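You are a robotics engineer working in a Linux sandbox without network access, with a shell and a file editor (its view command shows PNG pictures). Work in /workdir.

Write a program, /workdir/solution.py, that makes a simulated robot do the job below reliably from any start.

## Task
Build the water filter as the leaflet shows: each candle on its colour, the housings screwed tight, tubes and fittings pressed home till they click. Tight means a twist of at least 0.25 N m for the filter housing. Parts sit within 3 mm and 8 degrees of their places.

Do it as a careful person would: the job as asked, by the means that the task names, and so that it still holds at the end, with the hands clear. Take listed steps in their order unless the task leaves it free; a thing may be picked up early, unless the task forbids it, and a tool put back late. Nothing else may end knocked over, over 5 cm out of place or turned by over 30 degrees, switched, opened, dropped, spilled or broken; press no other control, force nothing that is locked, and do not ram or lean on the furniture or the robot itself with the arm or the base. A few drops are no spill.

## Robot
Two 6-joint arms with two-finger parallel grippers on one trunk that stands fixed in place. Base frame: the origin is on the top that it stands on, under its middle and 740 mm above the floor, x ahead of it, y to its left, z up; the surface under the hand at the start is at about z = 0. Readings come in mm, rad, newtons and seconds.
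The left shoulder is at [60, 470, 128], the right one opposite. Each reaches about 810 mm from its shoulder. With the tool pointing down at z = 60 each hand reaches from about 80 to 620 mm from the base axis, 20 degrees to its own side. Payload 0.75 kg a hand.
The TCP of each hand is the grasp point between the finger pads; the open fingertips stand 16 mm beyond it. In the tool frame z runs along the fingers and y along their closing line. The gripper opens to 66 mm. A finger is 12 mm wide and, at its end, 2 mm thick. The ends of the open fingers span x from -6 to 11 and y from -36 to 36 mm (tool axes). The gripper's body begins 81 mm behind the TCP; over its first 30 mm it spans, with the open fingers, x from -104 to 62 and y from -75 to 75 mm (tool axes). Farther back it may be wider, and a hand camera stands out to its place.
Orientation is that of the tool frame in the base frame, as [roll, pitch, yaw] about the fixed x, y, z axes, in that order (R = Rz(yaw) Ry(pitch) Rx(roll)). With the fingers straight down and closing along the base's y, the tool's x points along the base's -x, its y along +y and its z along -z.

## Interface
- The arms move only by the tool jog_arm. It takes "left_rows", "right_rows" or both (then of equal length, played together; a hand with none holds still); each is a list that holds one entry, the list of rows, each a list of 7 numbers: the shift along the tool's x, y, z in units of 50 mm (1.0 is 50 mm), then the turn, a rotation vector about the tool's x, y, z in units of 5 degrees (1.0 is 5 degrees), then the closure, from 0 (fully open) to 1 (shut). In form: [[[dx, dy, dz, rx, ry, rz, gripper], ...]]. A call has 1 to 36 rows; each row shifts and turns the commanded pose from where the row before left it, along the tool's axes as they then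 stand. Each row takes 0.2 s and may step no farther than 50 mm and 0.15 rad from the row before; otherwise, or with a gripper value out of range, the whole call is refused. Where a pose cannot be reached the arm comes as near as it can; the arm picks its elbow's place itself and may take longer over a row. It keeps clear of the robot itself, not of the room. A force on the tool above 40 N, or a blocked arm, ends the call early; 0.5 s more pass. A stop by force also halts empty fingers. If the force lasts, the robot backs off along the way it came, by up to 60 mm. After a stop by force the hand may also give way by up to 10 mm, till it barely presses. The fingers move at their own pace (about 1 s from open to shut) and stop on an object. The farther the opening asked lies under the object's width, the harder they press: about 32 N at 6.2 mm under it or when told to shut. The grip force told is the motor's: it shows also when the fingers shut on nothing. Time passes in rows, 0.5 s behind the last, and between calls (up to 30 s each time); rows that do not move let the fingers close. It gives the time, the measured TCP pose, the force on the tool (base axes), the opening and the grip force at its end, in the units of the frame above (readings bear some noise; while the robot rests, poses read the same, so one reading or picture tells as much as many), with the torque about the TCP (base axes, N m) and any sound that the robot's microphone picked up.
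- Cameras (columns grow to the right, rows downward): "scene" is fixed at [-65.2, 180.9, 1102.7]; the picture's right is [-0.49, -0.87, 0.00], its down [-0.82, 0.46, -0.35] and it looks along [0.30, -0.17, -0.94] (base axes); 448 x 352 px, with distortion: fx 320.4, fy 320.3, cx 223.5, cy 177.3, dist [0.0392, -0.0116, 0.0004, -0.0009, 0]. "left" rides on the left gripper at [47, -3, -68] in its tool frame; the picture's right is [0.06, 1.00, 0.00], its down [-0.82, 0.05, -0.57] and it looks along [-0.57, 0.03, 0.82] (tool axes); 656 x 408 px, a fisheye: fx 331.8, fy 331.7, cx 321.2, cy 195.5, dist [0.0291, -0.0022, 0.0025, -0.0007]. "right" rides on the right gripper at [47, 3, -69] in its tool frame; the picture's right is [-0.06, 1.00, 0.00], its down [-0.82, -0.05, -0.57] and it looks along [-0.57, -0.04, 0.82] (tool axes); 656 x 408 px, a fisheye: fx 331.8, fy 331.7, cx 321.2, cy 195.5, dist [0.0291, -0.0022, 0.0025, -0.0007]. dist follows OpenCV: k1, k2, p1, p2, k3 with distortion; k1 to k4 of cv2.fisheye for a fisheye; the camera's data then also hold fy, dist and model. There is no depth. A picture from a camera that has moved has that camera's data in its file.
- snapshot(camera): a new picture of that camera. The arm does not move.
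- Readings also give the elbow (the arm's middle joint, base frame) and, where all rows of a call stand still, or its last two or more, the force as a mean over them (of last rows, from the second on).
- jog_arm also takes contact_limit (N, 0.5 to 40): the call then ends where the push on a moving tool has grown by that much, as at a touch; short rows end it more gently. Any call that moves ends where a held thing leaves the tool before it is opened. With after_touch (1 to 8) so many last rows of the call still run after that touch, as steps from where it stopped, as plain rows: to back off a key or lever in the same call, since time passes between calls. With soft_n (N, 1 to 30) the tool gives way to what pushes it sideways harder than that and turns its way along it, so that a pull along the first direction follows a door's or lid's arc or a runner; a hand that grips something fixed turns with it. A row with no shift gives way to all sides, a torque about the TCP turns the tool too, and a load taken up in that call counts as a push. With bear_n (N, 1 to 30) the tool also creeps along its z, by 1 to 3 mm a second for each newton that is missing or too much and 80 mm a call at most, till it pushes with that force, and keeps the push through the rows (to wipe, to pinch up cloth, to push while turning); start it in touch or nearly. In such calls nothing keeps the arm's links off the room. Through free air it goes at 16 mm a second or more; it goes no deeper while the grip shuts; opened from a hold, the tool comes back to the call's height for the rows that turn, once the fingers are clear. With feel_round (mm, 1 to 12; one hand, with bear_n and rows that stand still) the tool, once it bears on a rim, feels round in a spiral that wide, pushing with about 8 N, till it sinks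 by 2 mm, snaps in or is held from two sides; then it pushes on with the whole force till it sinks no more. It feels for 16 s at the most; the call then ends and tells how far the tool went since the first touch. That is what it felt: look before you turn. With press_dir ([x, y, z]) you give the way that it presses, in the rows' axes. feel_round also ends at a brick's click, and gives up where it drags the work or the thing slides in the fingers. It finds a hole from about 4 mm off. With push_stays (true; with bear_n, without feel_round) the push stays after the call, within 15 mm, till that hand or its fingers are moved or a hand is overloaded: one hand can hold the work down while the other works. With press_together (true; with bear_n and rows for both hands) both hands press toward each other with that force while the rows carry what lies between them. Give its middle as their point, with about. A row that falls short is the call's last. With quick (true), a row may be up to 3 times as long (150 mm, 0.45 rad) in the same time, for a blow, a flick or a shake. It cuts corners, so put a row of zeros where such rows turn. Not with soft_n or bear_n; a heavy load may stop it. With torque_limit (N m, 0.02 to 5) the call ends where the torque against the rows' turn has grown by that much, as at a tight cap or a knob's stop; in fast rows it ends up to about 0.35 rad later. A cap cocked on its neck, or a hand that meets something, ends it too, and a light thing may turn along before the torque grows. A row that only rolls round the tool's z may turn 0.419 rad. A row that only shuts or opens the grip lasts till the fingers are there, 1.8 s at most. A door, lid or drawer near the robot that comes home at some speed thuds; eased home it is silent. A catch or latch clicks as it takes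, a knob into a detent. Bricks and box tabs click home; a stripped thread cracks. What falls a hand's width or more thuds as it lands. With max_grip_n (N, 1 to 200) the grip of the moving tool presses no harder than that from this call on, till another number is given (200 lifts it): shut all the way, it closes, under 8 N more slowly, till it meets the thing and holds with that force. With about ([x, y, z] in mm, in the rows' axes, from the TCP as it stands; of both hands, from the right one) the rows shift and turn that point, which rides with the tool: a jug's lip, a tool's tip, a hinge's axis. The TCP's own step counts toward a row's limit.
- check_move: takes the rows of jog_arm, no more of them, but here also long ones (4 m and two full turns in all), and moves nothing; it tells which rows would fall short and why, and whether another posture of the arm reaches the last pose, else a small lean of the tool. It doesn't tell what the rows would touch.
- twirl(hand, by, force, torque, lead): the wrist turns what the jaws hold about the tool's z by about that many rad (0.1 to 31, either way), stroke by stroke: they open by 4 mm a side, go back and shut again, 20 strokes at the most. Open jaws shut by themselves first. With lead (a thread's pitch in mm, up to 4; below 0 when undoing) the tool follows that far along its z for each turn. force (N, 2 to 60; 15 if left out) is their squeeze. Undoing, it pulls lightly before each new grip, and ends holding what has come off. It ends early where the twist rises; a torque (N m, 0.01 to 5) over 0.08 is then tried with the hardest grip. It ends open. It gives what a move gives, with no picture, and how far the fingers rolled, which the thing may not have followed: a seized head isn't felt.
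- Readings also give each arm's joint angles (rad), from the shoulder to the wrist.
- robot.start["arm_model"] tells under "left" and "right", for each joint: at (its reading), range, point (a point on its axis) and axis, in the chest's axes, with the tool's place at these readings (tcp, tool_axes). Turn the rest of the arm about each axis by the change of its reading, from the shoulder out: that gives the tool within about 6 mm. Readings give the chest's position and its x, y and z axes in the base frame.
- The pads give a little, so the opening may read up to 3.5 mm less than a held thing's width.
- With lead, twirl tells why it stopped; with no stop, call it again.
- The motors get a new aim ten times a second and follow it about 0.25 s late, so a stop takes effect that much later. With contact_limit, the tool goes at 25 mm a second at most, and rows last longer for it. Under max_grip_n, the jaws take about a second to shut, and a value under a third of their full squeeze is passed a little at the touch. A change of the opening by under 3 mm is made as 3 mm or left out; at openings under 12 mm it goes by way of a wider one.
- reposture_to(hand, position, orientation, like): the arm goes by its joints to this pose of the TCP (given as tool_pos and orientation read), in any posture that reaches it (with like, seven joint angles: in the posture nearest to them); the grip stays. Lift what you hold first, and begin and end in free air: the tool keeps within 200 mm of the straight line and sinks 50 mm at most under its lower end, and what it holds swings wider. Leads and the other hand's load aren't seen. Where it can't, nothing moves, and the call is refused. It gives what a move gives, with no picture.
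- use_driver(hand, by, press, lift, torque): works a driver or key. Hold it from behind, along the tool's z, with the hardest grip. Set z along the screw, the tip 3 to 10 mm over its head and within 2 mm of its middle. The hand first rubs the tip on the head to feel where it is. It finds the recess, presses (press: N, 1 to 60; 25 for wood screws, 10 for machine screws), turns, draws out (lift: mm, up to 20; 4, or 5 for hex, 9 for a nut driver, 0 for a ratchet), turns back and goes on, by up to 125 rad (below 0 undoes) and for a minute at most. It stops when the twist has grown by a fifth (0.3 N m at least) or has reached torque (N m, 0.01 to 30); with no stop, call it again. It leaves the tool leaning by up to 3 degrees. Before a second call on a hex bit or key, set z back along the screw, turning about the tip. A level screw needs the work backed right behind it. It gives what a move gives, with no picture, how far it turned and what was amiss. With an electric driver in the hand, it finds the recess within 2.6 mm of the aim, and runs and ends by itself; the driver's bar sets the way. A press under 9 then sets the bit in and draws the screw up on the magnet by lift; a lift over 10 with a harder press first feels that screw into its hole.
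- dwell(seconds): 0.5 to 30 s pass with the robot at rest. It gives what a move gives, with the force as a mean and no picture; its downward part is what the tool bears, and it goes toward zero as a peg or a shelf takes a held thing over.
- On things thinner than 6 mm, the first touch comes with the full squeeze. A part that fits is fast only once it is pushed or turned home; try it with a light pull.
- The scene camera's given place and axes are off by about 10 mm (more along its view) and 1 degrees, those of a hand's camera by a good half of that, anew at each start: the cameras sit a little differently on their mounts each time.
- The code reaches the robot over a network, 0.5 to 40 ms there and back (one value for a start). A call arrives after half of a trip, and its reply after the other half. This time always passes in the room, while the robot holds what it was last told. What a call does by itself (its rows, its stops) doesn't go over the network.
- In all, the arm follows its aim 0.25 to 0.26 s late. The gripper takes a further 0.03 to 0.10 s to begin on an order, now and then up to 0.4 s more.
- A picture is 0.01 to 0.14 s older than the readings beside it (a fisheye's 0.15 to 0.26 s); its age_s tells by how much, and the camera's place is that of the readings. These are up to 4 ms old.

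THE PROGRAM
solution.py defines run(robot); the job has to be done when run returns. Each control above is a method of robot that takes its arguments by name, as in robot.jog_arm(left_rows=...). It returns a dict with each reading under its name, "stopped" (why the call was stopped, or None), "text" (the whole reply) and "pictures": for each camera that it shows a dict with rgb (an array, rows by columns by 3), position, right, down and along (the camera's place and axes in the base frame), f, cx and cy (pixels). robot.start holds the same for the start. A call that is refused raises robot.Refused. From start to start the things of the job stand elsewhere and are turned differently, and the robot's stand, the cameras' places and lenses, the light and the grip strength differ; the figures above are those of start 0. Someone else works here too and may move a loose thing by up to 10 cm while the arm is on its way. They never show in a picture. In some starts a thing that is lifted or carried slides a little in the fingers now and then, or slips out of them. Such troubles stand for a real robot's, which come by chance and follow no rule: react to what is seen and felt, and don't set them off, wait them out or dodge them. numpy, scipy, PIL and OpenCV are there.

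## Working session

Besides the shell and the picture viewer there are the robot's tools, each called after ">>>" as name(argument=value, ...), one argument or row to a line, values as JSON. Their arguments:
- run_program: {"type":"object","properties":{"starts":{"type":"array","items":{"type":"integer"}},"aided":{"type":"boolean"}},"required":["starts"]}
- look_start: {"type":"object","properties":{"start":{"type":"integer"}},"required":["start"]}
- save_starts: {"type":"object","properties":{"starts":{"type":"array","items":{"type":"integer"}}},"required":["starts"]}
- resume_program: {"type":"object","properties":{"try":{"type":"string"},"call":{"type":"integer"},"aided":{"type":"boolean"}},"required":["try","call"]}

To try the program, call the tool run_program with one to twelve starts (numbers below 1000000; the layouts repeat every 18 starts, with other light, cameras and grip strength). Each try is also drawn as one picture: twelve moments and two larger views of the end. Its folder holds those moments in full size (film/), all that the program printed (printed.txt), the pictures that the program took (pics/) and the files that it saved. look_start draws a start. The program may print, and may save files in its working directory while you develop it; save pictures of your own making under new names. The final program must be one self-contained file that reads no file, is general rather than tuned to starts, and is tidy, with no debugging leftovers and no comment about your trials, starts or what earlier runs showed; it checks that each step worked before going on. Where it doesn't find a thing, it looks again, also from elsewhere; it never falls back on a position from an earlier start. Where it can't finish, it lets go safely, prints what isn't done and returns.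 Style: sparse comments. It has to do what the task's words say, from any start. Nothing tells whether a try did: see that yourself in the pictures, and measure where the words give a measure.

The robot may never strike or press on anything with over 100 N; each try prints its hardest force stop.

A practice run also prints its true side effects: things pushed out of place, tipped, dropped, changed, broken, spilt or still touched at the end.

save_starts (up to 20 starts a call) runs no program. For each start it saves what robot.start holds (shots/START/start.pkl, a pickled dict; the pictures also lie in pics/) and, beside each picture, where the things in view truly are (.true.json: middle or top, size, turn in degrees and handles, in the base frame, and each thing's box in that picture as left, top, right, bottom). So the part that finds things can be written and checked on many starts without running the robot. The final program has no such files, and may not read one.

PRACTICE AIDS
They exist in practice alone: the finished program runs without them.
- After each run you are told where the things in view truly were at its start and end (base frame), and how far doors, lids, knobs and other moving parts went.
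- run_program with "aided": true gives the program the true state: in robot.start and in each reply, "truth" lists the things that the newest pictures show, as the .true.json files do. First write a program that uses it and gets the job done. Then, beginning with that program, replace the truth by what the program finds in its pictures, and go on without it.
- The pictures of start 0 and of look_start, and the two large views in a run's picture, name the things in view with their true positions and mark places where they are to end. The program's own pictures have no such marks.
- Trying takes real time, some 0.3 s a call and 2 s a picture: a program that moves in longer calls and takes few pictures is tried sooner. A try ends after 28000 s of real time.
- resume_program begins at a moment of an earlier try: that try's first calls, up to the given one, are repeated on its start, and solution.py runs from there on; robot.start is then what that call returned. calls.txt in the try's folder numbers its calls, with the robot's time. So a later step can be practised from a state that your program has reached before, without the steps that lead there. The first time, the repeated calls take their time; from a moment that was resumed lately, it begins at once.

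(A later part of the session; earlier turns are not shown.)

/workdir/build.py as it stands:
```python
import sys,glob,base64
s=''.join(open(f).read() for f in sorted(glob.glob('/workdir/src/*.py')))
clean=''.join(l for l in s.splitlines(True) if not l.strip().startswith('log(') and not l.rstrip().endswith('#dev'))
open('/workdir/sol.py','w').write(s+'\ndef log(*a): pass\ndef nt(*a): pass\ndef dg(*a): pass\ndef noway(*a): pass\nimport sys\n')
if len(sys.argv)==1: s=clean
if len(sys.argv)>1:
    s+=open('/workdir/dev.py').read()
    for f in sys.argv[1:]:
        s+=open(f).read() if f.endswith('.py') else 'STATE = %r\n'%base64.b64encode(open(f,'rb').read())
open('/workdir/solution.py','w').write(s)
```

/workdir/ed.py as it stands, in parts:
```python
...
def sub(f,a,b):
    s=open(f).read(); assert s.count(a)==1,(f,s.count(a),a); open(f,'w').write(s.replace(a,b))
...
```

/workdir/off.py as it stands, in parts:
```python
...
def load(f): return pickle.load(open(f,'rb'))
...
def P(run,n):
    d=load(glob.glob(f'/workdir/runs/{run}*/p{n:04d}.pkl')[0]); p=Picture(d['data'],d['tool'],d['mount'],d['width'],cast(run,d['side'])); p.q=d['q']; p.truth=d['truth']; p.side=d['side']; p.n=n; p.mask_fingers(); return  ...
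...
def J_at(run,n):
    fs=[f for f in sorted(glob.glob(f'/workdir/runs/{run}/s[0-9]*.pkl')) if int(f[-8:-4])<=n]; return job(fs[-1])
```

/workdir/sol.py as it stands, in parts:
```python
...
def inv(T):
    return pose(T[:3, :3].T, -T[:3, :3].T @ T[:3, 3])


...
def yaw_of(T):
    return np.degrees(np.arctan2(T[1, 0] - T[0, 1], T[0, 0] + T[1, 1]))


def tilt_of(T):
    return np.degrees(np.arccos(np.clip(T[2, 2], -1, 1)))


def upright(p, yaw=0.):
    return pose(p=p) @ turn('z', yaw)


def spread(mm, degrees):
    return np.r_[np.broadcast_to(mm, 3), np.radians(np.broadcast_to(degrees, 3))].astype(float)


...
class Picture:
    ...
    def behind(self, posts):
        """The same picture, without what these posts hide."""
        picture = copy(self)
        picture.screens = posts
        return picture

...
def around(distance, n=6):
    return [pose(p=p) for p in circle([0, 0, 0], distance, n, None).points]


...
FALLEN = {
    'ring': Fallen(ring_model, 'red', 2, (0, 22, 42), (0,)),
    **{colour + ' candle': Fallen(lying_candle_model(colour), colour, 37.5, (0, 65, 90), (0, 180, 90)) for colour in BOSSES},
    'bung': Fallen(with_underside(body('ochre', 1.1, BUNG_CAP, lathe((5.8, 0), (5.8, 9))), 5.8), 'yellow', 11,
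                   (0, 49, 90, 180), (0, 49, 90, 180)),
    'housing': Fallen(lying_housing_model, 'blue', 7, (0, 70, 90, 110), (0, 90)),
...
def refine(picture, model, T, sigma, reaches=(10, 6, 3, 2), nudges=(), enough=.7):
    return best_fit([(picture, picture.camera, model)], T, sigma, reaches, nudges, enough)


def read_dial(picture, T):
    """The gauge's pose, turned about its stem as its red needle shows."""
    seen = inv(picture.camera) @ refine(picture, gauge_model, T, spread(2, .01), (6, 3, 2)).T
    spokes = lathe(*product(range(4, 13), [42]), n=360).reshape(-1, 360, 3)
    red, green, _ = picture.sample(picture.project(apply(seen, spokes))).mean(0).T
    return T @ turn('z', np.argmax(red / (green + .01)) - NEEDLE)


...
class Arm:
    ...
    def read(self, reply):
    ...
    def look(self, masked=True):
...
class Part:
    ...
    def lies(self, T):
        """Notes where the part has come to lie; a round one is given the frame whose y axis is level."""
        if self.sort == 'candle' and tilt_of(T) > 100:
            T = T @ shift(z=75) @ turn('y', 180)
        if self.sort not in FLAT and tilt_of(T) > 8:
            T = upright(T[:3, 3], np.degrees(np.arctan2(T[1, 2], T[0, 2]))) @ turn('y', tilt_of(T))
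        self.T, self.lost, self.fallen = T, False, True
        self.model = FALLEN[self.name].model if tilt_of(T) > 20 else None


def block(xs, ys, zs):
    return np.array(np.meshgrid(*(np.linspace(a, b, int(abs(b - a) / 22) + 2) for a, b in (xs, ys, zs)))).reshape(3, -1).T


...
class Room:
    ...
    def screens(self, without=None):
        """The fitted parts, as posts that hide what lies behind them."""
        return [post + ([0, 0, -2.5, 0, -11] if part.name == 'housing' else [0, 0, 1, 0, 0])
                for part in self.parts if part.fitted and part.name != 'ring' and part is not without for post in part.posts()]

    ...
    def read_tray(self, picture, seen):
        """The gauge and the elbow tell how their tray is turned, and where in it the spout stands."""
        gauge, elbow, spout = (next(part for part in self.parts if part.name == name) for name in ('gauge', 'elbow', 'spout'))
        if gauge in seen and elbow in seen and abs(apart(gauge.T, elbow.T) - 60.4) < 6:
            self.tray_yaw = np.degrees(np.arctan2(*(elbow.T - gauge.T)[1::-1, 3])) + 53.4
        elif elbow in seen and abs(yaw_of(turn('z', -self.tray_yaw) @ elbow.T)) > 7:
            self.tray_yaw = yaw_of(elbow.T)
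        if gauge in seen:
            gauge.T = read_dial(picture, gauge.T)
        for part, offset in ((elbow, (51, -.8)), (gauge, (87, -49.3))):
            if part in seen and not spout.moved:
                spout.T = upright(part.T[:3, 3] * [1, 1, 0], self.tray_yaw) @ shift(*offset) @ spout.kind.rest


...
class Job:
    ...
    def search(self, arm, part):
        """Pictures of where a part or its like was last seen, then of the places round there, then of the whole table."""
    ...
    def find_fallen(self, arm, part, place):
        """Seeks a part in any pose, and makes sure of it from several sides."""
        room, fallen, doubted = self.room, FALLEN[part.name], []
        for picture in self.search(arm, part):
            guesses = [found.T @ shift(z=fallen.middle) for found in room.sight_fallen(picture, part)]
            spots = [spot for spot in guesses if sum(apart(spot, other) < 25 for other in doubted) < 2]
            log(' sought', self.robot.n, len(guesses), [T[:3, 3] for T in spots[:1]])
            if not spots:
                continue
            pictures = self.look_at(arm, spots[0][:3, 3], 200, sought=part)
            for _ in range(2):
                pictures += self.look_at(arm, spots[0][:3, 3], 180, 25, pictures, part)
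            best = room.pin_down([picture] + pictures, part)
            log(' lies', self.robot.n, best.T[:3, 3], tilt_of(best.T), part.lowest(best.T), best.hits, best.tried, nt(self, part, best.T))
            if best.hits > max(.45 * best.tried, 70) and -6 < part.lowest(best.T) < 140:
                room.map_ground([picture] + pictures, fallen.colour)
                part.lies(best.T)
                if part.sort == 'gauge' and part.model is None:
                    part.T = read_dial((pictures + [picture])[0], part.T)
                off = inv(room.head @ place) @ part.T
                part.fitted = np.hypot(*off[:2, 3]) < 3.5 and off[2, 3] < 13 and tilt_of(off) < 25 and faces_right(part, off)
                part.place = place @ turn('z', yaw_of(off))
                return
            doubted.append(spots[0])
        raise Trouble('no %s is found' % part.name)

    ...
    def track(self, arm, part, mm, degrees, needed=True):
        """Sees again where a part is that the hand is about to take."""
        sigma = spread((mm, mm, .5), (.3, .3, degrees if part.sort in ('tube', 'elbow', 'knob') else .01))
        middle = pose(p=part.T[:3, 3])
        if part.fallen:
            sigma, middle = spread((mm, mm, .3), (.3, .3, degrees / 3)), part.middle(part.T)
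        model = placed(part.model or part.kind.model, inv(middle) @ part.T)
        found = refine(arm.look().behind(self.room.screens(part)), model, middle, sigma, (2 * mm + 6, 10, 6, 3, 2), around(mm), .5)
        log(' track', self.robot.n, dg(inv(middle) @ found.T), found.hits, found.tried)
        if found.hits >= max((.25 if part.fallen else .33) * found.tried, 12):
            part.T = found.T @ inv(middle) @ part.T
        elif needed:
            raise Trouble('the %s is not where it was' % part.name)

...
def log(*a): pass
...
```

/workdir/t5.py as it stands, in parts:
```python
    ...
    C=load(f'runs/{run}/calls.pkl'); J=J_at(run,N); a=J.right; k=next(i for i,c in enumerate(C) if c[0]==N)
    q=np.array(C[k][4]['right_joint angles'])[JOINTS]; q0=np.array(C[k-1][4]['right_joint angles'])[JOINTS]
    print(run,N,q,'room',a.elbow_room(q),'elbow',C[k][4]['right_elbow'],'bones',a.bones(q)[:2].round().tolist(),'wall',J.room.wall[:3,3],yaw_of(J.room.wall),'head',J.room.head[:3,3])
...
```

```bash
cd /workdir && for s in 120 114 118; do echo "--- $s"; sed -n '/===== gauge/,/STATE/p' runs/034_start$s/log.txt | grep -v "sought\|check_move\| in \[\| down\|press 1\|press 2\|spare" | cut -c1-170 | tail -24; done; grep -n "def read_dial" -A22 src/*.py | cut -d- -f3- | cut -c1-170
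```

```text
--- 120
===== gauge 1363 2370.4
 plan left 3 lean 20 from [ 0.22 -0.26 -0.94] to [ 0.17 -0.3  -0.94] 39
 track 1370 [ 2.2   0.16 -1.57  0.35  0.39  0.  ] 107 114
 track 1373 [ 0.33 -0.06 -0.07  0.21  0.3   0.  ] 106 113
 at [-0.35  0.21 -0.05  0.7   0.3   0.  ] [-2.5  5.9  1.5]
 width 38.5 32.8
 FORCED DROP 1377 [234.79 -46.77  65.97]
 TROUBLE 1378 dropped
 lies 1401 [238.3  -31.35  29.14] 17.76516248606874 27.61831750066751 213 426 TRUE [236.0, -40.0] z[24.0, 78.0] tilt 17 yaw -89.0
 plan left 8 lean 30 from [ 0.32 -0.16 -0.93] to [ 0.25 -0.43 -0.87] 39
 track 1405 [ 1.07  0.19 -0.53  0.28  0.22  6.39] 103 115
 track 1408 [ 0.36 -0.39  0.21  0.14  0.19  0.32] 114 114
 at [ 0.1   0.07 -0.12  0.16  0.25  0.04] [-0.7 -0.4  3.1]
 width 38.2 32.8
 hand 1416 [ 0.06  0.2  -0.68  0.38 -0.54 -0.61] 84 89
 head [ 1.28  0.87 -1.97  0.46 -0.03  0.51] 184 309
 over 1418 [ 0.28 -0.11 21.02  0.14 -0.11 -0.39] TRUE [233.0, -51.0] z[50.0, 93.0] tilt 1 yaw -95.0
   #1420 t=2477 jog_arm stopped in row 5 (left hand): it sank and bears again, or is held from two sides ['the left tool went since the first touch: [1.1, 0.0, -15.4]']
 felt [ 0.65 -1.51  1.56 -0.27 -0.2   0.08] [ 0.  -1.8  2.1]
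 hand 1422 [-0.12  0.02 -0.07  0.14  1.19 -0.22] 83 89
 seen [ 0.31 -0.98  1.68  0.65  0.59  0.22] TRUE [233.0, -53.0] z[31.0, 73.0] tilt 0 yaw -94.0
   #1425 t=2482 jog_arm  ['heard: snap']
 AFTER snap 1428 TRUE [233.0, -52.0] z[30.0, 72.0] tilt 0 yaw -93.0
STATE 1429
--- 114
===== gauge 801 1196.9
 plan left 3 lean 20 from [ 0.17 -0.3  -0.94] to [ 0.17 -0.3  -0.94] 39
 track 808 [ 1.83  0.27 -0.7   0.31  0.26 -0.  ] 104 114
 track 811 [-0.1   0.2   0.44  0.31  0.28 -0.  ] 105 113
 at [ 0.41 -0.49 -0.17 -0.21 -0.15  0.28] [-0.3 -1.  -5.6]
 width 38.4 33.2
 FORCED DROP 817 [231.98 -52.04  65.69]
 TROUBLE 818 dropped
 lies 835 [224.28 -32.38  29.73] 1.6279872029161373 29.59030283242893 343 564 TRUE [226.0, -31.0] z[30.0, 72.0] tilt 0 yaw -92.0
 plan left 4 lean 20 from [ 0.21 -0.26 -0.94] to [ 0.24 -0.24 -0.94] 39
 track 839 [ 0.74  0.42 -0.15  0.36 -0.01  2.73] 114 114
 track 842 [ 0.87 -0.3  -0.99  0.57  0.08 -0.06] 113 113
 at [-0.34  1.17  0.27 -0.13  0.06  0.18] [-3.6  8.9  0.4]
 width 38.6 33.2
 hand 849 [ 0.18  0.    0.44 -0.43  0.22  0.44] 78 89
 head [ 0.46  1.51 -1.12  0.19  0.02  0.28] 185 254
 over 856 [ 0.04  0.18 21.11 -0.23 -0.2  -0.02] TRUE [228.0, -53.0] z[50.0, 94.0] tilt 3 yaw -89.0
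   #858 t=1308 jog_arm  ['the left tool went since the first touch: [1.0, -1.5, -0.7]']
 felt [ 0.66 -2.29  1.01 -0.28  0.04  0.02] [-0.9 -2.9 10.7]
 hand 860 [-0.24 -0.1  -0.1  -0.48  2.35  0.53] 89 89
 seen [-0.01 -1.2   1.18  1.74  1.19 -0.33] TRUE [228.0, -55.0] z[30.0, 74.0] tilt 2 yaw -90.0
   #864 t=1313 jog_arm  ['heard: snap']
 AFTER snap 867 TRUE [228.0, -54.0] z[30.0, 72.0] tilt 0 yaw -90.0
STATE 868
--- 118
 plan right 40 lean 45 from [ 0.68  0.28 -0.67] to [ 0.67  0.22 -0.71] 39
 track 1217 [ 1.06  0.93 -0.08  0.14 -0.16  1.48] 136 143
 track 1220 [ 1.48  2.21 -0.18  0.13 -0.15  0.52] 75 144
 at [-0.01 -0.13 -0.5   0.21 -0.29 -0.08] [-2.4 -7.1  1.2]
 width 38.2 33.0
 hand 1228 [ 2.41  0.04 -3.14  0.07  0.42  0.17] 101 105
 head [-0.63 -0.13 -0.21  0.09 -0.05 -0.  ] 182 196
 over 1230 [-0.48 -0.13 20.72 -0.03 -0.2   0.23] TRUE [226.0, -52.0] z[51.0, 94.0] tilt 1 yaw 174.0
 hand 1234 [ 0.09  0.01 -0.23  0.04 -0.39  0.1 ] 103 105
 seen [-0.09  0.34 10.49  0.18  0.56 -0.1 ] TRUE [227.0, -51.0] z[41.0, 84.0] tilt 1 yaw 174.0
 lies 1250 [245.8  -60.84  29.8 ] 1.8238105982042472 29.640585471733967 437 564 TRUE [226.0, -52.0] z[31.0, 73.0] tilt 0 yaw 174.0
 plan right 11 lean 20 from [ 0.1  -0.33 -0.94] to [ 0.3   0.17 -0.94] 39
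 track 1253 [-0.3  -1.09 -0.39  0.41 -0.09 -4.14] 115 115
 track 1256 [ 0.17  0.04  0.2   0.42 -0.38 -0.06] 114 114
 at [-0.44 -0.07 -0.34  0.1  -0.27  0.02] [ 3.8 11.4 -1.1]
 width 38.6 33.2
 hand 1267 [ 0.15 -0.17 -0.6  -0.35  1.21  0.37] 91 91
 head [-0.54 -0.76  0.2  -0.04 -0.13 -0.01] 135 157
 over 1274 [-0.06  0.03 22.62  0.28 -0.23 -0.15] TRUE [225.0, -52.0] z[52.0, 96.0] tilt 2 yaw -81.0
 hand 1278 [ 0.06 -0.01 -0.09 -0.24  0.11  0.26] 89 91
 seen [ 0.33 -0.12 11.9   0.19  0.25 -0.  ] TRUE [226.0, -52.0] z[41.0, 85.0] tilt 1 yaw -81.0
   #1282 t=1949 jog_arm  ['heard: snap']
 AFTER snap 1286 TRUE [226.0, -52.0] z[30.0, 72.0] tilt 0 yaw -81.0
STATE 1287
src/b_kit.py:217:def read_dial(picture, T):
    """The gauge's pose, turned about its stem as its red needle shows."""
    seen = inv(picture.camera) @ refine(picture, gauge_model, T, spread(2, .01), (6, 3, 2)).T
    spokes = lathe(*product(range(4, 13), [42]), n=360).reshape(-1, 360, 3)
    red, green, _ = picture.sample(picture.project(apply(seen, spokes))).mean(0).T
    return T @ turn('z', np.argmax(red / (green + .01)) - NEEDLE)


def find_border(pictures, heading, beyond, longest):
    """The nearest straight end of the wooden top toward a heading: a frame with x across it, and its seen length."""
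    way, points = turn('z', heading)[:3, 0], []
    for picture in pictures:
        colours, seen, spots = picture.plan_view(0.)
        wood, pale = (seen & (tint(colours, name) > .4) for name in ('wood', 'grey'))
        step = -np.round(way[1::-1]).astype(int)
        ends = wood & ~np.roll(wood, step, (0, 1)) & np.roll(pale, 8 * step, (0, 1)) & (spots @ way > beyond)
        points.append(spots[ends])
    points, lines = np.concatenate(points), []
    for yaw in heading + np.arange(-25, 25.1, 1):
        x, y, _ = apply(turn('z', -yaw), points).T
        for level in np.unique(np.round(x / 4) * 4):
            along = np.unique(np.round(y[np.abs(x - level) < 4] / 4)) * 4
            if len(along) > 35:
```

```bash
cd /workdir && sed -n 110,193p runs/034_start115/log.txt | grep -v check_move | cut -c1-220 | head -48; python3 - <<'E'
import pickle,numpy as np
np.set_printoptions(precision=2,suppress=True,linewidth=200)
import glob
for f in sorted(glob.glob('runs/03[124]_start*/calls.pkl')):
    for c in pickle.load(open(f,'rb')):
        if 'contact_limit' in c[3] and c[4]['stopped']:
            r=c[4]; s=[k for k in r if k.endswith('_force')][0][:-6]; rows=np.array(list(c[3].values())[0][0])
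            print(f[5:17],c[0],len(rows),r[s+'_force'],r['stopped'][:150])
E
```

```text
 FORCED DROP 317 [386.35 -75.85 140.87]
 TROUBLE 318 dropped
 sought 323 7 [array([395.95, -76.69,  15.35])]
 lies 332 [371.07 -49.74  18.17] 90.02593614272206 -0.3593852175588239 352 474 TRUE [383.0, -69.0] z[-6.0, 44.0] tilt 90 yaw -140.0
 relay? inf 235.88529262292664
 plan right 236 lean 130 from [ 0.4  -0.5  -0.77] to [-0.44 -0.63 -0.64] 36.5
 track 335 [-0.77 -0.03  0.2   0.25  0.2  -0.72] 104 142
 track 338 [-0.03  0.8  -0.16  0.27  0.21  0.31] 76 133
   #339 t=453 jog_arm stopped in row 15 (right hand): the force on the tool changed by as much as was asked []
 at [-6.12  0.36 36.93  3.45 -0.48  0.74] [1.2 4.3 2.3]
 TROUBLE 339 the hand does not get to the black candle
 sought 345 8 [array([395.67, -78.99,  18.36])]
 lies 354 [371.23 -49.78  18.19] 90.01613133192227 -0.32801829098693247 369 474 TRUE [383.0, -69.0] z[-6.0, 44.0] tilt 90 yaw -140.0
 relay? inf 250.0367254268565
 plan right 250 lean 130 from [ 0.4  -0.5  -0.77] to [-0.22 -0.73 -0.64] 36.5
 track 357 [-0.77  0.37  0.28  0.22  0.17 -0.51] 104 140
 track 360 [ 0.05  0.31 -0.06  0.23  0.18  0.08] 76 135
   #361 t=504 jog_arm stopped in row 11 (right hand): the force on the tool changed by as much as was asked []
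 at [-5.35 -0.2  36.22  3.31 -0.7   0.55] [-3.2 -8.3 -0.1]
 TROUBLE 361 the hand does not get to the black candle
 sought 367 8 [array([395.21, -78.45,  18.2 ])]
 lies 376 [ 418.12 -107.77   18.42] 89.99564303833219 -0.08301749565754335 429 522 TRUE [383.0, -69.0] z[-6.0, 44.0] tilt 90 yaw -140.0
 relay? 227.0103060264326 243.3485924103032
 plan right 227 lean 45 from [ 0.44 -0.55 -0.71] to [-0.   -0.71 -0.71] 36.5
 tight way -5.6648551188260585 376
 track 380 [-0.71  0.01 -0.12  0.33  0.26 -0.33] 69 130
 track 383 [-0.34  0.16 -0.17  0.37  0.29  0.08] 75 128
   #384 t=571 jog_arm stopped in row 16 (right hand): the force on the tool changed by as much as was asked []
 at [-0.51 -1.2  34.53  3.36 -0.54 -0.18] [0.1 1.7 1.1]
 TROUBLE 384 the hand does not get to the black candle
 sought 390 11 [array([395.46, -78.21,  17.14])]
 lies 399 [ 418.03 -108.03   18.55] 90.0064904947972 0.038304179661100335 432 511 TRUE [383.0, -69.0] z[-6.0, 44.0] tilt 90 yaw -140.0
 relay? 240.51471570579645 254.5702518380887
 plan right 241 lean 45 from [ 0.44 -0.55 -0.71] to [-0.   -0.71 -0.71] 36.5
 tight way -12 399
 TROUBLE 399 there is no clear way for the right arm
 sought 405 11 [array([395.39, -78.14,  16.95])]
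 lies 414 [ 418.11 -107.8    18.3 ] 89.9943692347532 -0.2047953579324222 432 518 TRUE [383.0, -69.0] z[-6.0, 44.0] tilt 90 yaw -140.0
 relay? 257.7592519869034 271.89835304605015
 plan right 258 lean 45 from [ 0.44 -0.55 -0.71] to [-0.   -0.71 -0.71] 36.5
 tight way -12 414
 TROUBLE 414 there is no clear way for the right arm
 sought 420 10 [array([395.24, -78.9 ,  16.86])]
 lies 429 [ 418.15 -108.13   18.19] 89.9997049640454 -0.3129703504476282 432 515 TRUE [383.0, -69.0] z[-6.0, 44.0] tilt 90 yaw -140.0
 relay? 276.59077715333655 290.64631328562876
 plan right 277 lean 45 from [ 0.44 -0.55 -0.71] to [-0.   -0.71 -0.71] 36.5
 tight way -5.758817768765584 429
 track 433 [-0.67  0.01  0.1   0.26  0.2  -0.42] 85 135
031_start73/ 849 10 [-1.4, -1.9, -1.2] stopped in row 10 (right hand): the force on the tool changed by as much as was asked; the commanded pose now lies on the row's line, as far along as 
031_start74/ 485 8 [5.9, -0.9, 0.1] stopped in row 8 (right hand): the force on the tool changed by as much as was asked; the commanded pose now lies on the row's line, as far along as t
031_start74/ 827 11 [6.7, 5.0, 1.6] stopped in row 8 (right hand): the force on the tool changed by as much as was asked; the commanded pose now lies on the row's line, as far along as t
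031_start75/ 1172 13 [3.8, -1.8, 0.3] stopped in row 13 (left hand): the force on the tool changed by as much as was asked; the commanded pose now lies on the row's line, as far along as t
031_start75/ 1240 12 [3.9, -1.1, 0.4] stopped in row 10 (left hand): the force on the tool changed by as much as was asked; the commanded pose now lies on the row's line, as far along as t
031_start76/ 1073 16 [3.8, -3.9, 0.3] stopped in row 8 (left hand): the force on the tool passed its limit at 40 N (the readings are from after the stop); the commanded pose is now the mea
031_start80/ 1835 12 [1.6, -4.1, 1.6] stopped in row 12 (left hand): the force on the tool changed by as much as was asked; the commanded pose now lies on the row's line, as far along as t
031_start82/ 1163 13 [5.8, -6.4, -2.6] stopped in row 7 (left hand): the force on the tool changed by as much as was asked; the commanded pose now lies on the row's line, as far along as th
031_start83/ 334 11 [-3.5, -10.2, 0.0] stopped in row 4 (right hand): the force on the tool passed its limit at 45 N (the readings are from after the stop); the commanded pose is now the me
031_start83/ 2016 13 [7.9, -6.9, 0.1] stopped in row 8 (left hand): the force on the tool changed by as much as was asked; the commanded pose now lies on the row's line, as far along as th
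034_start115 339 17 [1.2, 4.3, 2.3] stopped in row 15 (right hand): the force on the tool changed by as much as was asked; the commanded pose now lies on the row's line, as far along as 
034_start115 361 17 [-3.2, -8.3, -0.1] stopped in row 11 (right hand): the force on the tool changed by as much as was asked; the commanded pose now lies on the row's line, as far along as 
034_start115 384 17 [0.1, 1.7, 1.1] stopped in row 16 (right hand): the force on the tool changed by as much as was asked; the commanded pose now lies on the row's line, as far along as 
034_start115 437 16 [0.1, 1.9, 1.6] stopped in row 12 (right hand): the force on the tool changed by as much as was asked; the commanded pose now lies on the row's line, as far along as 
034_start115 459 16 [-1.4, -3.0, 0.8] stopped in row 14 (right hand): the force on the tool changed by as much as was asked; the commanded pose now lies on the row's line, as far along as 
034_start115 481 17 [1.5, 5.7, 2.1] stopped in row 14 (right hand): the force on the tool changed by as much as was asked; the commanded pose now lies on the row's line, as far along as 
034_start115 503 17 [0.7, 4.3, 1.4] stopped in row 17 (right hand): the force on the tool changed by as much as was asked; the commanded pose now lies on the row's line, as far along as 
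034_start120 624 6 [-0.4, -0.3, 1.8] stopped in row 6 (right hand): the force on the tool passed its limit at 45 N (the readings are from after the stop); the commanded pose is now the me
034_start120 817 10 [-1.8, -3.7, 0.0] stopped in row 10 (right hand): the force on the tool passed its limit at 42 N (the readings are from after the stop); the commanded pose is now the m
034_start120 840 11 [-2.4, -3.7, 0.7] stopped in row 4 (right hand): the force on the tool passed its limit at 48 N (the readings are from after the stop); the commanded pose is now the me
034_start120 881 11 [-1.9, -2.8, 0.6] stopped in row 5 (right hand): the force on the tool passed its limit at 46 N (the readings are from after the stop); the commanded pose is now the me
034_start120 903 11 [-2.0, -3.3, 0.1] stopped in row 4 (right hand): the force on the tool passed its limit at 45 N (the readings are from after the stop); the commanded pose is now the me
034_start120 925 11 [-0.2, -1.3, 0.0] stopped in row 8 (right hand): the force on the tool passed its limit at 43 N (the readings are from after the stop); the commanded pose is now the me
034_start120 948 11 [-2.1, -4.8, 0.0] stopped in row 4 (right hand): the force on the tool passed its limit at 44 N (the readings are from after the stop); the commanded pose is now the me
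034_start120 970 10 [-1.8, -4.4, 2.1] stopped in row 4 (right hand): the force on the tool passed its limit at 48 N (the readings are from after the stop); the commanded pose is now the me
034_start120 992 11 [-1.0, -2.3, 0.7] stopped in row 4 (right hand): the force on the tool passed its limit at 43 N (the readings are from after the stop); the commanded pose is now the me
```

```bash
cd /workdir && cat src/b_kit.py | sed -n 1,216p; cat off.py; cat nd.py | head -40
```

```text
# ---------------------------------------------------------------- the kit

PLATE, DISC, COLLET = 30., 44., 47.8
NEAR_ROW, LEAFLET, NEEDLE = -66.9, 425., 135.
IN_TRAY, FLAT = ('tube', 'gauge', 'elbow'), ('tube', 'elbow')
BOSSES = {'cream': 90., 'black': 0., 'green': -90.}
COLLETS = [(NEAR_ROW, y, 'blue') for y in (70, 20, -20, -70)] + [(NEAR_ROW, 120, 'black'), (0, 147.9, 'orange')]
HEAD_POSTS = ([(0, y, 23.5, PLATE, DISC) for y in BOSSES.values()] + [(0, y, 6, DISC, 56) for y in BOSSES.values()] +
              [(x, y, 8, PLATE, COLLET) for x, y, _ in COLLETS] + [(0, -147.9, 8, PLATE, COLLET), (NEAR_ROW, -120, 3, PLATE, 46)])
PLATE_POSTS = [(x, y, 24, -9, PLATE - 3) for x in (-68, -25, 18) for y in np.linspace(-148, 148, 11)]


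def plate_sides(z, colour):
    x0, x1, y = -89.9, 39.33, 169.7
    sides = [([x0, -y + 6, z], [x0, y - 6, z], [-1, 0, 0], 60), ([x1, -y + 6, z], [x1, y - 6, z], [1, 0, 0], 60),
             ([x0 + 6, y, z], [x1 - 6, y, z], [0, 1, 0], 30), ([x0 + 6, -y, z], [x1 - 6, -y, z], [0, -1, 0], 30)]
    return [line(*side, colour, 'wood') for side in sides]


def head_model(eye):
    edges = [circle([0, y, DISC], 19.9, 48, colour, 'grey') for colour, y in BOSSES.items()]
    for x, y, colour in COLLETS:
        edges.append(far(circle([x, y, COLLET], 7.88, 28, colour, 'grey'), eye, .1))
        edges.append(near(circle([x, y, 45.5], 7.93, 28, colour, 'grey'), eye, .1))
    edges.append(far(circle([0, -147.9, COLLET], 5.2, 30, 'grey', 'dark', hole=True), eye, .1))
    return edges + [far(side, eye, 0) for side in plate_sides(28.17, 'white')] + [near(side, eye) for side in plate_sides(6.5, 'grey')]


def ring_model(eye):
    return flanks(circle([0, 0, 2], 26.2, 60, None).points, 2, eye, 'red')


def candle_model(colour):
    return lambda eye: [far(circle([0, 0, 75], 19.1, 60, 'white'), eye, 0), near(circle([0, 0, 70.2], 18.8, 60, None, colour), eye, .1),
                        circle([0, 0, 75], 6.3, 30, 'white', hole=True), *flanks(post(10, 66, 16), 18.5, eye, colour),
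                        near(circle([0, 0, 5], 18.5, 60, colour), eye, .08)]


DOME = lathe((27.15, 18), (27.15, 88.3), (25.2, 92.7), (18.3, 96.8), (12.8, 99.2))
BUNG_CAP = lathe((12, 8.9), (12, 16), (11.6, 17))
KNOB = np.r_[lathe((14, 1), (14, 15.5), n=10), lathe((11, 19))]
BARREL = shift(z=33.3) @ turn('x', -90)
ELBOW = [lathe((8.3, 20.9), (8.3, 33)), lathe(*bend(0, 33.8, 8.6, -30, 80, 10)[:, 1:], n=40),
         apply(BARREL, lathe((7.8, 0), (7.8, 18.6), (7, 22)))]
STEM = lathe((4.6, -1), (4.6, 22))
COLLAR = lathe((8.15, 18), (8.15, 33.6), (4.5, 36.9))
HOOK = np.r_[bend(26, 135, 26, 180, 90, 12), bend(38.5, 135, 26, 90, 0, 12), post(132, 125, 3, y=64.5)]


def tube_path(foot):
    return np.r_[[[0, 25, foot]], bend(14.6, 38.4, 10.4, 0, 90, 5), bend(-14.6, 38.4, 10.4, 90, 180, 5), [[0, -25, foot]]]


def bowl_model(eye):
    glass = outline([DOME], eye, 2, None)
    return [keep(glass, glass.points[:, 2] > 19), far(circle([0, 0, 14.15], 27.6, 90, 'blue', hole=True), eye, -.15)]


def housing_model(eye):
    return [near(circle([0, 0, 0], 28.2, 90, 'blue'), eye, .02), *bowl_model(eye)]


def knob_model(eye):
    """The knob's glossy side mirrors the ground, so only its top rim can be trusted."""
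    edge = outline([KNOB], eye, .7, 'petrol')
    return [keep(edge, edge.points[:, 2] > 12)]


def gauge_model(eye):
    return [circle([0, 0, 42], 18.3, 90, 'white', 'dark'), near(circle([0, 0, 26.7], 20, 60, None), eye, .05)]


def mouth_model(eye):
    return [circle([0, 0, 22.4], 4.7, 24, None, hole=True)] if unit(eye - 22.4 * UP)[2] > .3 else []


def elbow_model(*solids):
    return lambda eye: [outline(solids, eye, .9, 'amber'), *placed(mouth_model, BARREL)(eye)]


def shoulder_model(eye):
    """The spout is a mirror: what faces upward stands out best, which is the shoulder of its collar and its hook."""
    edge, toward = outline([COLLAR[60:]], eye, .7, 'grey'), unit(eye * [1, 1, 0])
    beside = np.abs(edge.points @ np.cross(UP, toward)) > 5.3
    return [keep(edge, beside | (edge.points @ toward > 0)), near(circle([0, 0, 36.9], 4.5, 30, None), eye, .2)]


def spout_model(eye):
    return shoulder_model(eye) + flanks(HOOK, 4, eye, None)


def spout_foot_model(eye):
    edge = outline([COLLAR, lathe((3.55, -1.9), (4.45, -1), (4.5, 60))], eye, 1., None)
    return shoulder_model(eye) + [keep(edge, edge.points[:, 2] < 32.6)]


def disc(outer, inner=0.):
    return lambda x, y: np.maximum(np.hypot(x, y) - outer, inner - np.hypot(x, y) if inner else -outer)


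def bar(y0, y1, radius):
    return lambda x, y: np.hypot(x, y - np.clip(y, y0, y1)) - radius


def cloud(points, radius):
    return [(x, y, radius, z - radius, z + radius) for x, y, z in points]


# A part's frame lies at the middle of its foot. model: its edges as it stands; whole: those with its stem free. rest: its pose
# where it is kept. mark: the material, the height and the shape of its top; yaws: the turns of that shape that differ; nudges:
# other poses that show much the same top. posts: upright cylinders (x, y, radius, bottom, top) that it fills.
Kind = namedtuple('Kind', 'count model rest mark posts yaws nudges whole', defaults=([0], [], None))
KINDS = {
    'ring': Kind(3, ring_model, shift(z=16), ('red', 2, disc(28.5, 23.8)), [(0, 0, 28, 0, 4)]),
    **{colour + ' candle': Kind(1, candle_model(colour), shift(), ('white', 75, disc(18.5, 5.9)), [(0, 0, 18.5, 0, 75)])
       for colour in BOSSES},
    'bung': Kind(3, body('ochre', 1.1, BUNG_CAP), shift(z=5), ('yellow', 14, disc(12.5)), [(0, 0, 5.5, 0, 9), (0, 0, 12, 9, 17)]),
    'housing': Kind(3, housing_model, shift(), ('glass', 88, disc(27)), [(0, 0, 28, 0, 100)]),
    'tube': Kind(2, body('blue', 1.3, *pipe(tube_path(17.5), 4.75)), shift(z=5), ('blue', 49, bar(-24, 24, 5)),
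                 [(0, y, 5, 0 if abs(y) > 20 else 44, 53) for y in np.linspace(-25, 25, 7)], range(-90, 90, 15),
                 [shift(y=8), shift(y=-8)], body('blue', 1., *pipe(tube_path(0), 4.75))),
    'gauge': Kind(1, gauge_model, shift(z=5), ('white', 42, disc(18.3)), [(0, 0, 5, 0, 27), (0, 0, 20, 27, 42)]),
    'elbow': Kind(1, elbow_model(*ELBOW), shift(z=4.5) @ turn('x', -4), ('orange', 33, bar(0, 15, 8)),
                  [(0, 0, 5, 0, 21), (0, 0, 8, 21, 41), (0, 15, 8, 25, 41)], range(-180, 180, 30),
                  [shift(y=7) @ turn('z', yaw) @ shift(y=-7) for yaw in (180, 35, -35, 145, -145, 70, -70, 110, -110)],
                  elbow_model(*ELBOW, STEM)),
    'knob': Kind(1, knob_model, shift(), ('teal', 12, disc(14)), [(0, 0, 13.5, 0, 19)], [0], [turn('z', 12), turn('z', 24)]),
    'spout': Kind(1, shoulder_model, shift(z=5) @ turn('x', -2), None,
                  [(0, 0, 8.5, 0, 35), (0, 0, 5, 35, 135), *cloud(HOOK[::2], 5.5)], whole=spout_foot_model),
}


def with_underside(model, radius):
    return lambda eye: model(eye) + [circle([0, 0, 0], radius, 20, None)] * bool(unit(eye)[2] < -.25)


def lying_candle_model(colour):
    def model(eye):
        ends = outline([lathe((19, 0), (19, 75))], eye, 2, None)
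        return [keep(ends, np.abs(ends.points[:, 2] - 37.5) > 34), *flanks(post(8, 67, 26), 18.5, eye, colour),
                seam(18.8, 4.8, -1, eye, colour), seam(18.8, 70.2, 1, eye, colour)]
    return model


def lying_housing_model(eye):
    edge = outline([DOME, lathe((28.2, 0), (28.2, 14))], eye, 2, None)
    return [keep(edge, edge.points[:, 2] > 19), keep(edge._replace(inner='blue'), edge.points[:, 2] < 13), seam(28, 14.2, 1, eye, 'blue')]


def lying_gauge_model(eye):
    return [outline([lathe((20, 26.7), (20, 42))], eye, 2.5, None)] + gauge_model(eye)[:int(unit(eye - 42 * UP)[2] > .1)]


# How a part looks after a fall. colour, middle: its most telling patch and how far up it that lies; tilts: those to look for;
# rests: those at which it lies still on level ground.
Fallen = namedtuple('Fallen', 'model colour middle tilts rests')
FALLEN = {
    'ring': Fallen(ring_model, 'red', 2, (0, 22, 42), (0,)),
    **{colour + ' candle': Fallen(lying_candle_model(colour), colour, 37.5, (0, 65, 90), (0, 180, 90)) for colour in BOSSES},
    'bung': Fallen(with_underside(body('ochre', 1.1, BUNG_CAP, lathe((5.8, 0), (5.8, 9))), 5.8), 'yellow', 11,
                   (0, 49, 90, 180), (0, 49, 90, 180)),
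    'housing': Fallen(lying_housing_model, 'blue', 7, (0, 70, 90, 110), (0, 90)),
    'tube': Fallen(body('blue', 2., *pipe(tube_path(0), 4.75)), 'blue', 33, (0, 60, 90, 120), (90,)),
    'gauge': Fallen(lying_gauge_model, 'white', 42, (0, 58, 90), (58, 90)),
    'elbow': Fallen(body('orange', 1.3, *ELBOW, STEM), 'orange', 27, (0, 90, -90), (90,)),
    'knob': Fallen(with_underside(body('petrol', 1., KNOB), 3), 'teal', 9.5, (0, 90, 180), (0, 90, 180)),
}


def merit(found):
    return found.hits - .7 * (found.tried - found.hits)


def fallen_candidates(picture, fallen, tilt, spots):
    """Poses about these spots in which the outline of a fallen part best encloses its colours."""
    steps, matches, guesses = np.array(list(product(range(-24, 25, 3), repeat=2))), {}, []
    for spot, yaw in product(spots, range(0, 360, 15)):
        T, score = upright(spot, yaw) @ turn('y', tilt) @ shift(z=-fallen.middle), np.zeros(len(steps))
        seen = inv(picture.camera) @ T
        for edge, side in product(fallen.model(inv(seen)[:3, 3]), (1, -1)):
            if edge.inner not in matches:
                matches[edge.inner] = cv2.GaussianBlur(np.float32(tint(picture.img, edge.inner)), (0, 0), 1.5)
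            edge = keep(edge, picture.shows(apply(seen, edge.points)))
            u, v = (picture.project(apply(seen, edge.points - 2 * side * edge.outward)).round().astype(int)[:, None] + steps).T
            score += side * matches[edge.inner].take(v * picture.free.shape[1] + u, mode='clip').sum(1)
        pixel = picture.project(apply(inv(picture.camera), spot)) + steps[score.argmax()]
        guesses.append((score.max(), pose(p=picture.on_level(pixel, spot[2]) - spot) @ T))
    return [T for _, T in sorted(guesses, key=lambda guess: -guess[0])[:6]]


def candidates(picture, kind):
    """Poses at which the picture shows the top of such a part."""
    colour, height, shape = kind.mark
    colours, seen, spots = picture.plan_view(kind.rest[2, 3] + height)
    match = (tint(colours, colour) * seen).astype(np.float32)
    x, y = np.meshgrid(*[np.arange(-34., 35, 2)] * 2)
    scores = []
    for yaw in np.radians(kind.yaws):
        gap = shape(x * np.cos(yaw) + y * np.sin(yaw), y * np.cos(yaw) - x * np.sin(yaw))
        inside, beside = gap < 0, (gap > 1) & (gap < 6)
        beside = beside / np.maximum(np.hypot(x, y), 3) ** 2
        scores.append(cv2.filter2D(match, -1, inside / inside.sum() - beside / beside.sum()))
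    best, which, found = np.max(scores, 0), np.argmax(scores, 0), []
    while best.max() > .38 and len(found) < 7:
        peak = np.unravel_index(best.argmax(), best.shape)
        found.append(upright(spots[peak], kind.yaws[which[peak]]) @ pose(kind.rest[:3, :3]) @ shift(z=-height))
        best[np.linalg.norm(spots - spots[peak], axis=-1) < 30] = 0
    return found


def refine(picture, model, T, sigma, reaches=(10, 6, 3, 2), nudges=(), enough=.7):
    return best_fit([(picture, picture.camera, model)], T, sigma, reaches, nudges, enough)


from sol import *
import pickle,glob
from mont import mont
np.set_printoptions(precision=2, suppress=True, linewidth=200)
def load(f): return pickle.load(open(f,'rb'))
def dg(T):
    x = to_vec(T); return np.r_[x[:3], np.degrees(x[3:])]
_C={}
def cast(run,side):
    if (run,side) not in _C:
        ds=[d for d in map(load,sorted(glob.glob(f'/workdir/runs/{run}/p00[0-5]*.pkl'))) if d['side']==side][1:6]
        _C[run,side]=np.median([Picture(d['data'],0,0,0).cast for d in ds],0) if ds else None
    return _C[run,side]
def P(run,n):
    d=load(glob.glob(f'/workdir/runs/{run}*/p{n:04d}.pkl')[0]); p=Picture(d['data'],d['tool'],d['mount'],d['width'],cast(run,d['side'])); p.q=d['q']; p.truth=d['truth']; p.side=d['side']; p.n=n; p.mask_fingers(); return p
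def show(p,items=(),scale=1,crop=None,reach=2):
    im=cv2.resize(np.ascontiguousarray(p.data['rgb'][...,::-1]),None,fx=scale,fy=scale,interpolation=cv2.INTER_CUBIC)
    def dots(uv,col):
        for q in (np.asarray(uv).reshape(-1,2)+.5)*scale-.5:
            if 0<=q[0]<im.shape[1]-1 and 0<=q[1]<im.shape[0]-1: im[int(q[1]):int(q[1])+2,int(q[0]):int(q[0])+2]=col
    for T,model in items:
        Tc=inv(p.camera)@T
        if not callable(model): dots(p.project(apply(Tc,model)),(255,0,255)); continue
        for e in model(inv(Tc)[:3,3]):
            dots(p.project(apply(Tc,e.points)),(0,0,255)); dots(p.trace(Tc,e,reach)[1],(0,255,0))
    if crop is not None:
        c,h=crop; c=np.asarray(c,float)
        if len(c)==3: c=p.project(apply(inv(p.camera),c))
        im=cv2.getRectSubPix(im,(int(2*h*scale),int(2*h*scale)),tuple(float(round(v*scale))+.5 for v in c))
    cv2.putText(im,str(p.n),(3,14),0,.5,(0,255,255),1)
    return im
def rect(p,T,ax,ay,rx,ry,s=2,step=20):
    X,Y=np.meshgrid(np.arange(rx[0],rx[1],1/s),np.arange(ry[0],ry[1],1/s))
    Q=X[...,None]*np.array(ax,float)+Y[...,None]*np.array(ay,float)
    uv=p.project(apply(inv(p.camera)@T,Q)).astype(np.float32)
    im=cv2.remap(np.ascontiguousarray(p.data['rgb'][...,::-1]),uv,None,cv2.INTER_CUBIC)
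    ov=im.copy()
    for x in np.arange(np.ceil(rx[0]/step)*step,rx[1],step):
        u=int((x-rx[0])*s); cv2.line(ov,(u,0),(u,9999),(0,255,0),1); cv2.putText(im,'%d'%x,(u+1,10),0,.33,(0,0,255),1)
    for y in np.arange(np.ceil(ry[0]/step)*step,ry[1],step):
        v=int((y-ry[0])*s); cv2.line(ov,(0,v),(9999,v),(0,255,0),1); cv2.putText(im,'%d'%y,(1,v-1),0,.33,(0,0,255),1)
    return cv2.addWeighted(im,.8,ov,.2,0)
def job(f):
    n,arms,room,parts=load(glob.glob(f)[0]); J=Job.__new__(Job)
    for side in arms:
        a=Arm.__new__(Arm); vars(a).update(arms[side]); a.q=a.zero; a.width=66; setattr(J,side,a)
    J.room=Room([J.right,J.left]); vars(J.room).update(room)
    for p,d in zip(J.room.parts,parts): vars(p).update(d); p.name=p.name.replace('lost ',''); p.kind=KINDS[p.name]
    J.loads={J.right:None,J.left:None}; J.busy=None; J.robot=type('R',(),dict(n=0,t=0))
    return J
if __name__=='__main__':
    import sys
    mont([show(P(sys.argv[1],int(n))) for n in sys.argv[3:]],int(sys.argv[2]),'/workdir/v/a.png')
def J_at(run,n):
    fs=[f for f in sorted(glob.glob(f'/workdir/runs/{run}/s[0-9]*.pkl')) if int(f[-8:-4])<=n]; return job(fs[-1])
from off import *
import re,sys
def dial(picture,T):
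    spokes = lathe(*product(range(4, 13), [42]), n=360).reshape(-1, 360, 3)
    colours = picture.sample(picture.project(apply(inv(picture.camera) @ T, spokes))).mean(0)
    red=1-colours[:,1]/colours[:,0]
    red2=colours[:,0]-2*colours[:,1]
    return red.argmax()-135, red.max()-np.median(red), red2.argmax()-135,red2.max()-np.median(red2)
for run in sorted(glob.glob('runs/03[02]_start*')):
    txt=open(run+'/log.txt').read()
    m=re.search(r'===== gauge (\d+)(.*?)=====',txt,re.S)
    if not m: continue
    ns=[int(x) for x in re.findall(r' track (\d+)',m.group(2))][:2]
    ns=[n for n in sorted(int(f[-8:-4]) for f in glob.glob(run+'/p[0-9]*.pkl')) if int(m.group(1))<n<=ns[-1]]
    out=[]
    for n in ns:
        p=P(run[5:],n); J=J_at(run[5:],n); g=next(q for q in J.room.parts if q.name=='gauge')
        f=refine(p,gauge_model,g.T,spread((7,7,2),(.3,.3,.01)),(20,10,6,3,2),around(7),.5)
        t=[t for t in p.truth if 'gauge' in t['name']][0]
        T=upright(f.T[:3,3],t['yaw']+90)
        out.append('%4d %.2f %4d %.2f |'%dial(p,T))
    print(run[5:],*out)
```

```bash
cd /workdir && python3 build.py exp.py && cat > nd2.py <<'E'
from off import *
import re,sys
for run in sorted(glob.glob('runs/03[02]_start*')):
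    txt=open(run+'/log.txt').read()
    m=re.search(r'===== gauge (\d+)(.*?)=====',txt,re.S)
    if not m: continue
    ns=[int(x) for x in re.findall(r' track (\d+)',m.group(2))][:2]
    ns=[n for n in sorted(int(f[-8:-4]) for f in glob.glob(run+'/p[0-9]*.pkl')) if int(m.group(1))<n<=ns[-1]]
    out=[]
    for n in ns:
        p=P(run[5:],n); J=J_at(run[5:],n); g=next(q for q in J.room.parts if q.name=='gauge')
        f=refine(p,gauge_model,g.T,spread((7,7,2),(.3,.3,.01)),(20,10,6,3,2),around(7),.5)
        t=[t for t in p.truth if 'gauge' in t['name']][0]
        T=upright(f.T[:3,3],t['yaw']+90)
        out.append('%5.1f'%yaw_of(inv(T)@read_dial(p,T)))
    print(run[5:],*out)
E
python3 nd2.py
```

```text
030_start61  -1.0  -2.0  -2.0
030_start62   0.0   0.0   0.0
030_start63  -2.0  -2.0  -2.0
030_start64  -2.0  -2.0  -2.0
030_start65  -1.0   0.0  -1.0
030_start66   0.0   0.0   0.0
030_start67  -2.0  -2.0  -2.0
030_start68   1.0   1.0   1.0
030_start69   0.0   0.0   0.0
030_start70   0.0   0.0   0.0
030_start71   0.0   1.0   1.0
030_start72   0.0   0.0   0.0
032_start85  -2.0  -1.0  -1.0
032_start86   2.0   1.0   1.0
032_start87  -1.0   0.0  -1.0
032_start88  -1.0   0.0   0.0
032_start89   0.0   0.0   0.0
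032_start90  -1.0   0.0   0.0
032_start91  -1.0  -1.0  -1.0
032_start92   0.0   0.0  -1.0
032_start93  -2.0  -2.0  -2.0
032_start94   1.0   0.0   0.0
032_start95   0.0   0.0   1.0
032_start96   0.0  -1.0  -1.0
```

```bash
cd /workdir && python3 - <<'E'
from ed import *
sub(R,'''        self.model = FALLEN[self.name].model if tilt_of(T) > 20 else None
''','''        self.model = FALLEN[self.name].model if tilt_of(T) > 20 else None

    def see_turn(self, picture):
        if self.sort == 'gauge' and self.model is None:
            self.T = read_dial(picture, self.T)
''')
sub(R,'''            gauge.T = read_dial(picture, gauge.T)
''','''            gauge.see_turn(picture)
''')
sub(F,'''                if part.sort == 'gauge' and part.model is None:
                    part.T = read_dial((pictures + [picture])[0], part.T)
''','''                part.see_turn((pictures + [picture])[0])
''')
sub(F,'''        found = refine(arm.look().behind(self.room.screens(part)), model, middle, sigma, (2 * mm + 6, 10, 6, 3, 2), around(mm), .5)
''','''        picture = arm.look().behind(self.room.screens(part))
        found = refine(picture, model, middle, sigma, (2 * mm + 6, 10, 6, 3, 2), around(mm), .5)
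''')
sub(F,'''            part.T = found.T @ inv(middle) @ part.T
        elif''','''            part.T = found.T @ inv(middle) @ part.T
            part.see_turn(picture)
        elif''')
import pickle,glob
for f in sorted(glob.glob('shots/*/start.pkl'),key=lambda f:int(f.split('/')[1])):
    d=pickle.load(open(f,'rb')); a,b=d['left_joint angles'][3],d['right_joint angles'][3]
    if min(a,b)<.9: print(f,a,b)
E
cat src/d_calib.py
```

```text
shots/4/start.pkl 0.394 1.468
shots/5/start.pkl 0.71 1.431
shots/9/start.pkl 0.67 1.339
shots/10/start.pkl 0.571 1.724
shots/113/start.pkl 0.182 1.321
shots/501/start.pkl 0.548 1.758
shots/503/start.pkl 0.529 1.599
shots/509/start.pkl 0.541 1.339
shots/514/start.pkl 0.504 1.412


# ---------------------------------------------------------------- calibration

def find_head(picture):
    """The filter head, from its green and its cream seat."""
    spots = {colour: [picture.on_level(b.mean(0), DISC) for b in picture.blobs(colour, 120)] for colour in ('green', 'cream')}
    best = Fit(None, 0, 0)
    for green in spots['green']:
        for cream in spots['cream']:
            way = cream - green
            if abs(np.linalg.norm(way) - 180) < 25:
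                guess = upright((green + cream) / 2 * [1, 1, 0], np.degrees(np.arctan2(-way[0], way[1])))
                found = fit([(picture, picture.camera, head_model)], guess, spread(20, 6), (20, 12, 6, 3, 2))
                if found.hits > best.hits:
                    best = found
    return best


def fit_mount(arm, pictures):
    """Where the camera really sits, from the outlines of the fingers."""
    views = [(p, np.eye(4), finger_model(p.width)) for p in pictures]
    given = inv(arm.mount)
    best = max((fit(views, given, spread(8, .5), (24, 12, 6, 3, 2), start=nudge @ given) for nudge in [np.eye(4), *around(6, 4)]),
               key=lambda found: found.hits)
    if best.hits < .45 * best.tried:
        raise Trouble('the fingers are not seen clearly')
    arm.mount = inv(best.T)


def fit_joints(arm, sightings, head, head_known):
    """Joint offsets that make all sightings of the head agree; returns the head's pose."""
    sure = np.r_[np.radians([1 if head_known else .01, .6, .6, 2, 2, 3]), (2, 2, 3) if head_known else (.01, .01, 3)]

    def misses(x):
        arm.offsets, arm.base = x[:6], x[6:9]
        T = upright([*x[9:11], 0], x[11]) if not head_known else head
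        out = [to_vec(inv(arm.true_pose(q) @ arm.mount) @ T @ inv(seen)) / spread(.5, .15) for q, seen in sightings]
        return np.r_[np.ravel(out), x[:9] / sure]

    x = least_squares(misses, np.r_[arm.offsets, arm.base, head[:2, 3], yaw_of(head)], loss='soft_l1', x_scale=[.01] * 6 + [1] * 6).x
    arm.offsets, arm.base = x[:6], x[6:9]
    return head if head_known else upright([*x[9:11], 0], x[11])


SURVEYS = {
    'right': [((-25, -10, 200), 0, 0, 0), ((-70, -60, 150), 0, 20, 0), ((-10, -110, 160), 80, 0, 0), ((-10, 20, 150), 55, 25, 0),
              ((-30, 80, 160), -50, 0, 0), ((-50, 0, 160), 0, -10, -20)],
    'left': [((-20, 200, 230), -80, 10, 0), ((-50, 130, 205), -70, 28, 0), ((-70, 150, 205), -20, 10, -20), ((-10, 170, 205), -120, 10, 0),
             ((-10, 190, 205), -85, 0, 0)],
}


def calibrate(arm, head=None):
    """Looks at the head and the fingers from several sides to learn the camera's mount and the joints' offsets."""
    known = head is not None
    if not known:
        for spot in ((280, -170, 240), (280, -260, 240), (260, -80, 240), (210, -170, 260), (350, -170, 240)):
            arm.move(hand_at(spot), wait=1)
            found = find_head(arm.look(masked=False))
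            if found.hits > 150:
                head = upright(found.T[:3, 3] * [1, 1, 0], yaw_of(found.T))
                break
        else:
            raise Trouble('the filter head is not found')
    pictures = []
    for k, (spot, *angles) in enumerate(SURVEYS[arm.side]):
        T = head @ hand_at(spot, *angles)
        while arm.joints_for(T) is None and np.linalg.norm(T[:3, 3] - arm.points[1]) > 400:
            T = pose(p=10 * unit((arm.points[1] - T[:3, 3]) * [1, 1, 0])) @ T
        arm.closure = (0., .45, 0., .3, 0., .15)[k]
        arm.move(T, wait=2)
        pictures.append(arm.look(masked=False))
    arm.cast = np.median([picture.cast for picture in pictures], 0)
    fit_mount(arm, pictures)
    for picture in pictures:
        picture.mount = arm.mount
        picture.mask_fingers()
    for _ in range(2):
        sightings = []
        for picture in pictures:
            picture.tool = arm.true_pose(picture.q)
            view = [(picture, picture.camera, head_model)]
            found = fit(view, head, spread(20, 6), (20, 12, 6, 3, 2))
            if found.hits < .6 * found.tried:
                found = max(found, find_head(picture), key=lambda f: f.hits)
            if found.hits > max(110, .5 * found.tried):
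                sightings.append((picture.q, inv(picture.camera) @ found.T))
                head = fit_joints(arm, sightings, head, known)
        if len(sightings) == len(pictures):
            break
    if len(sightings) < 3:
        raise Trouble('the %s arm could not be calibrated' % arm.side)
    return head
```

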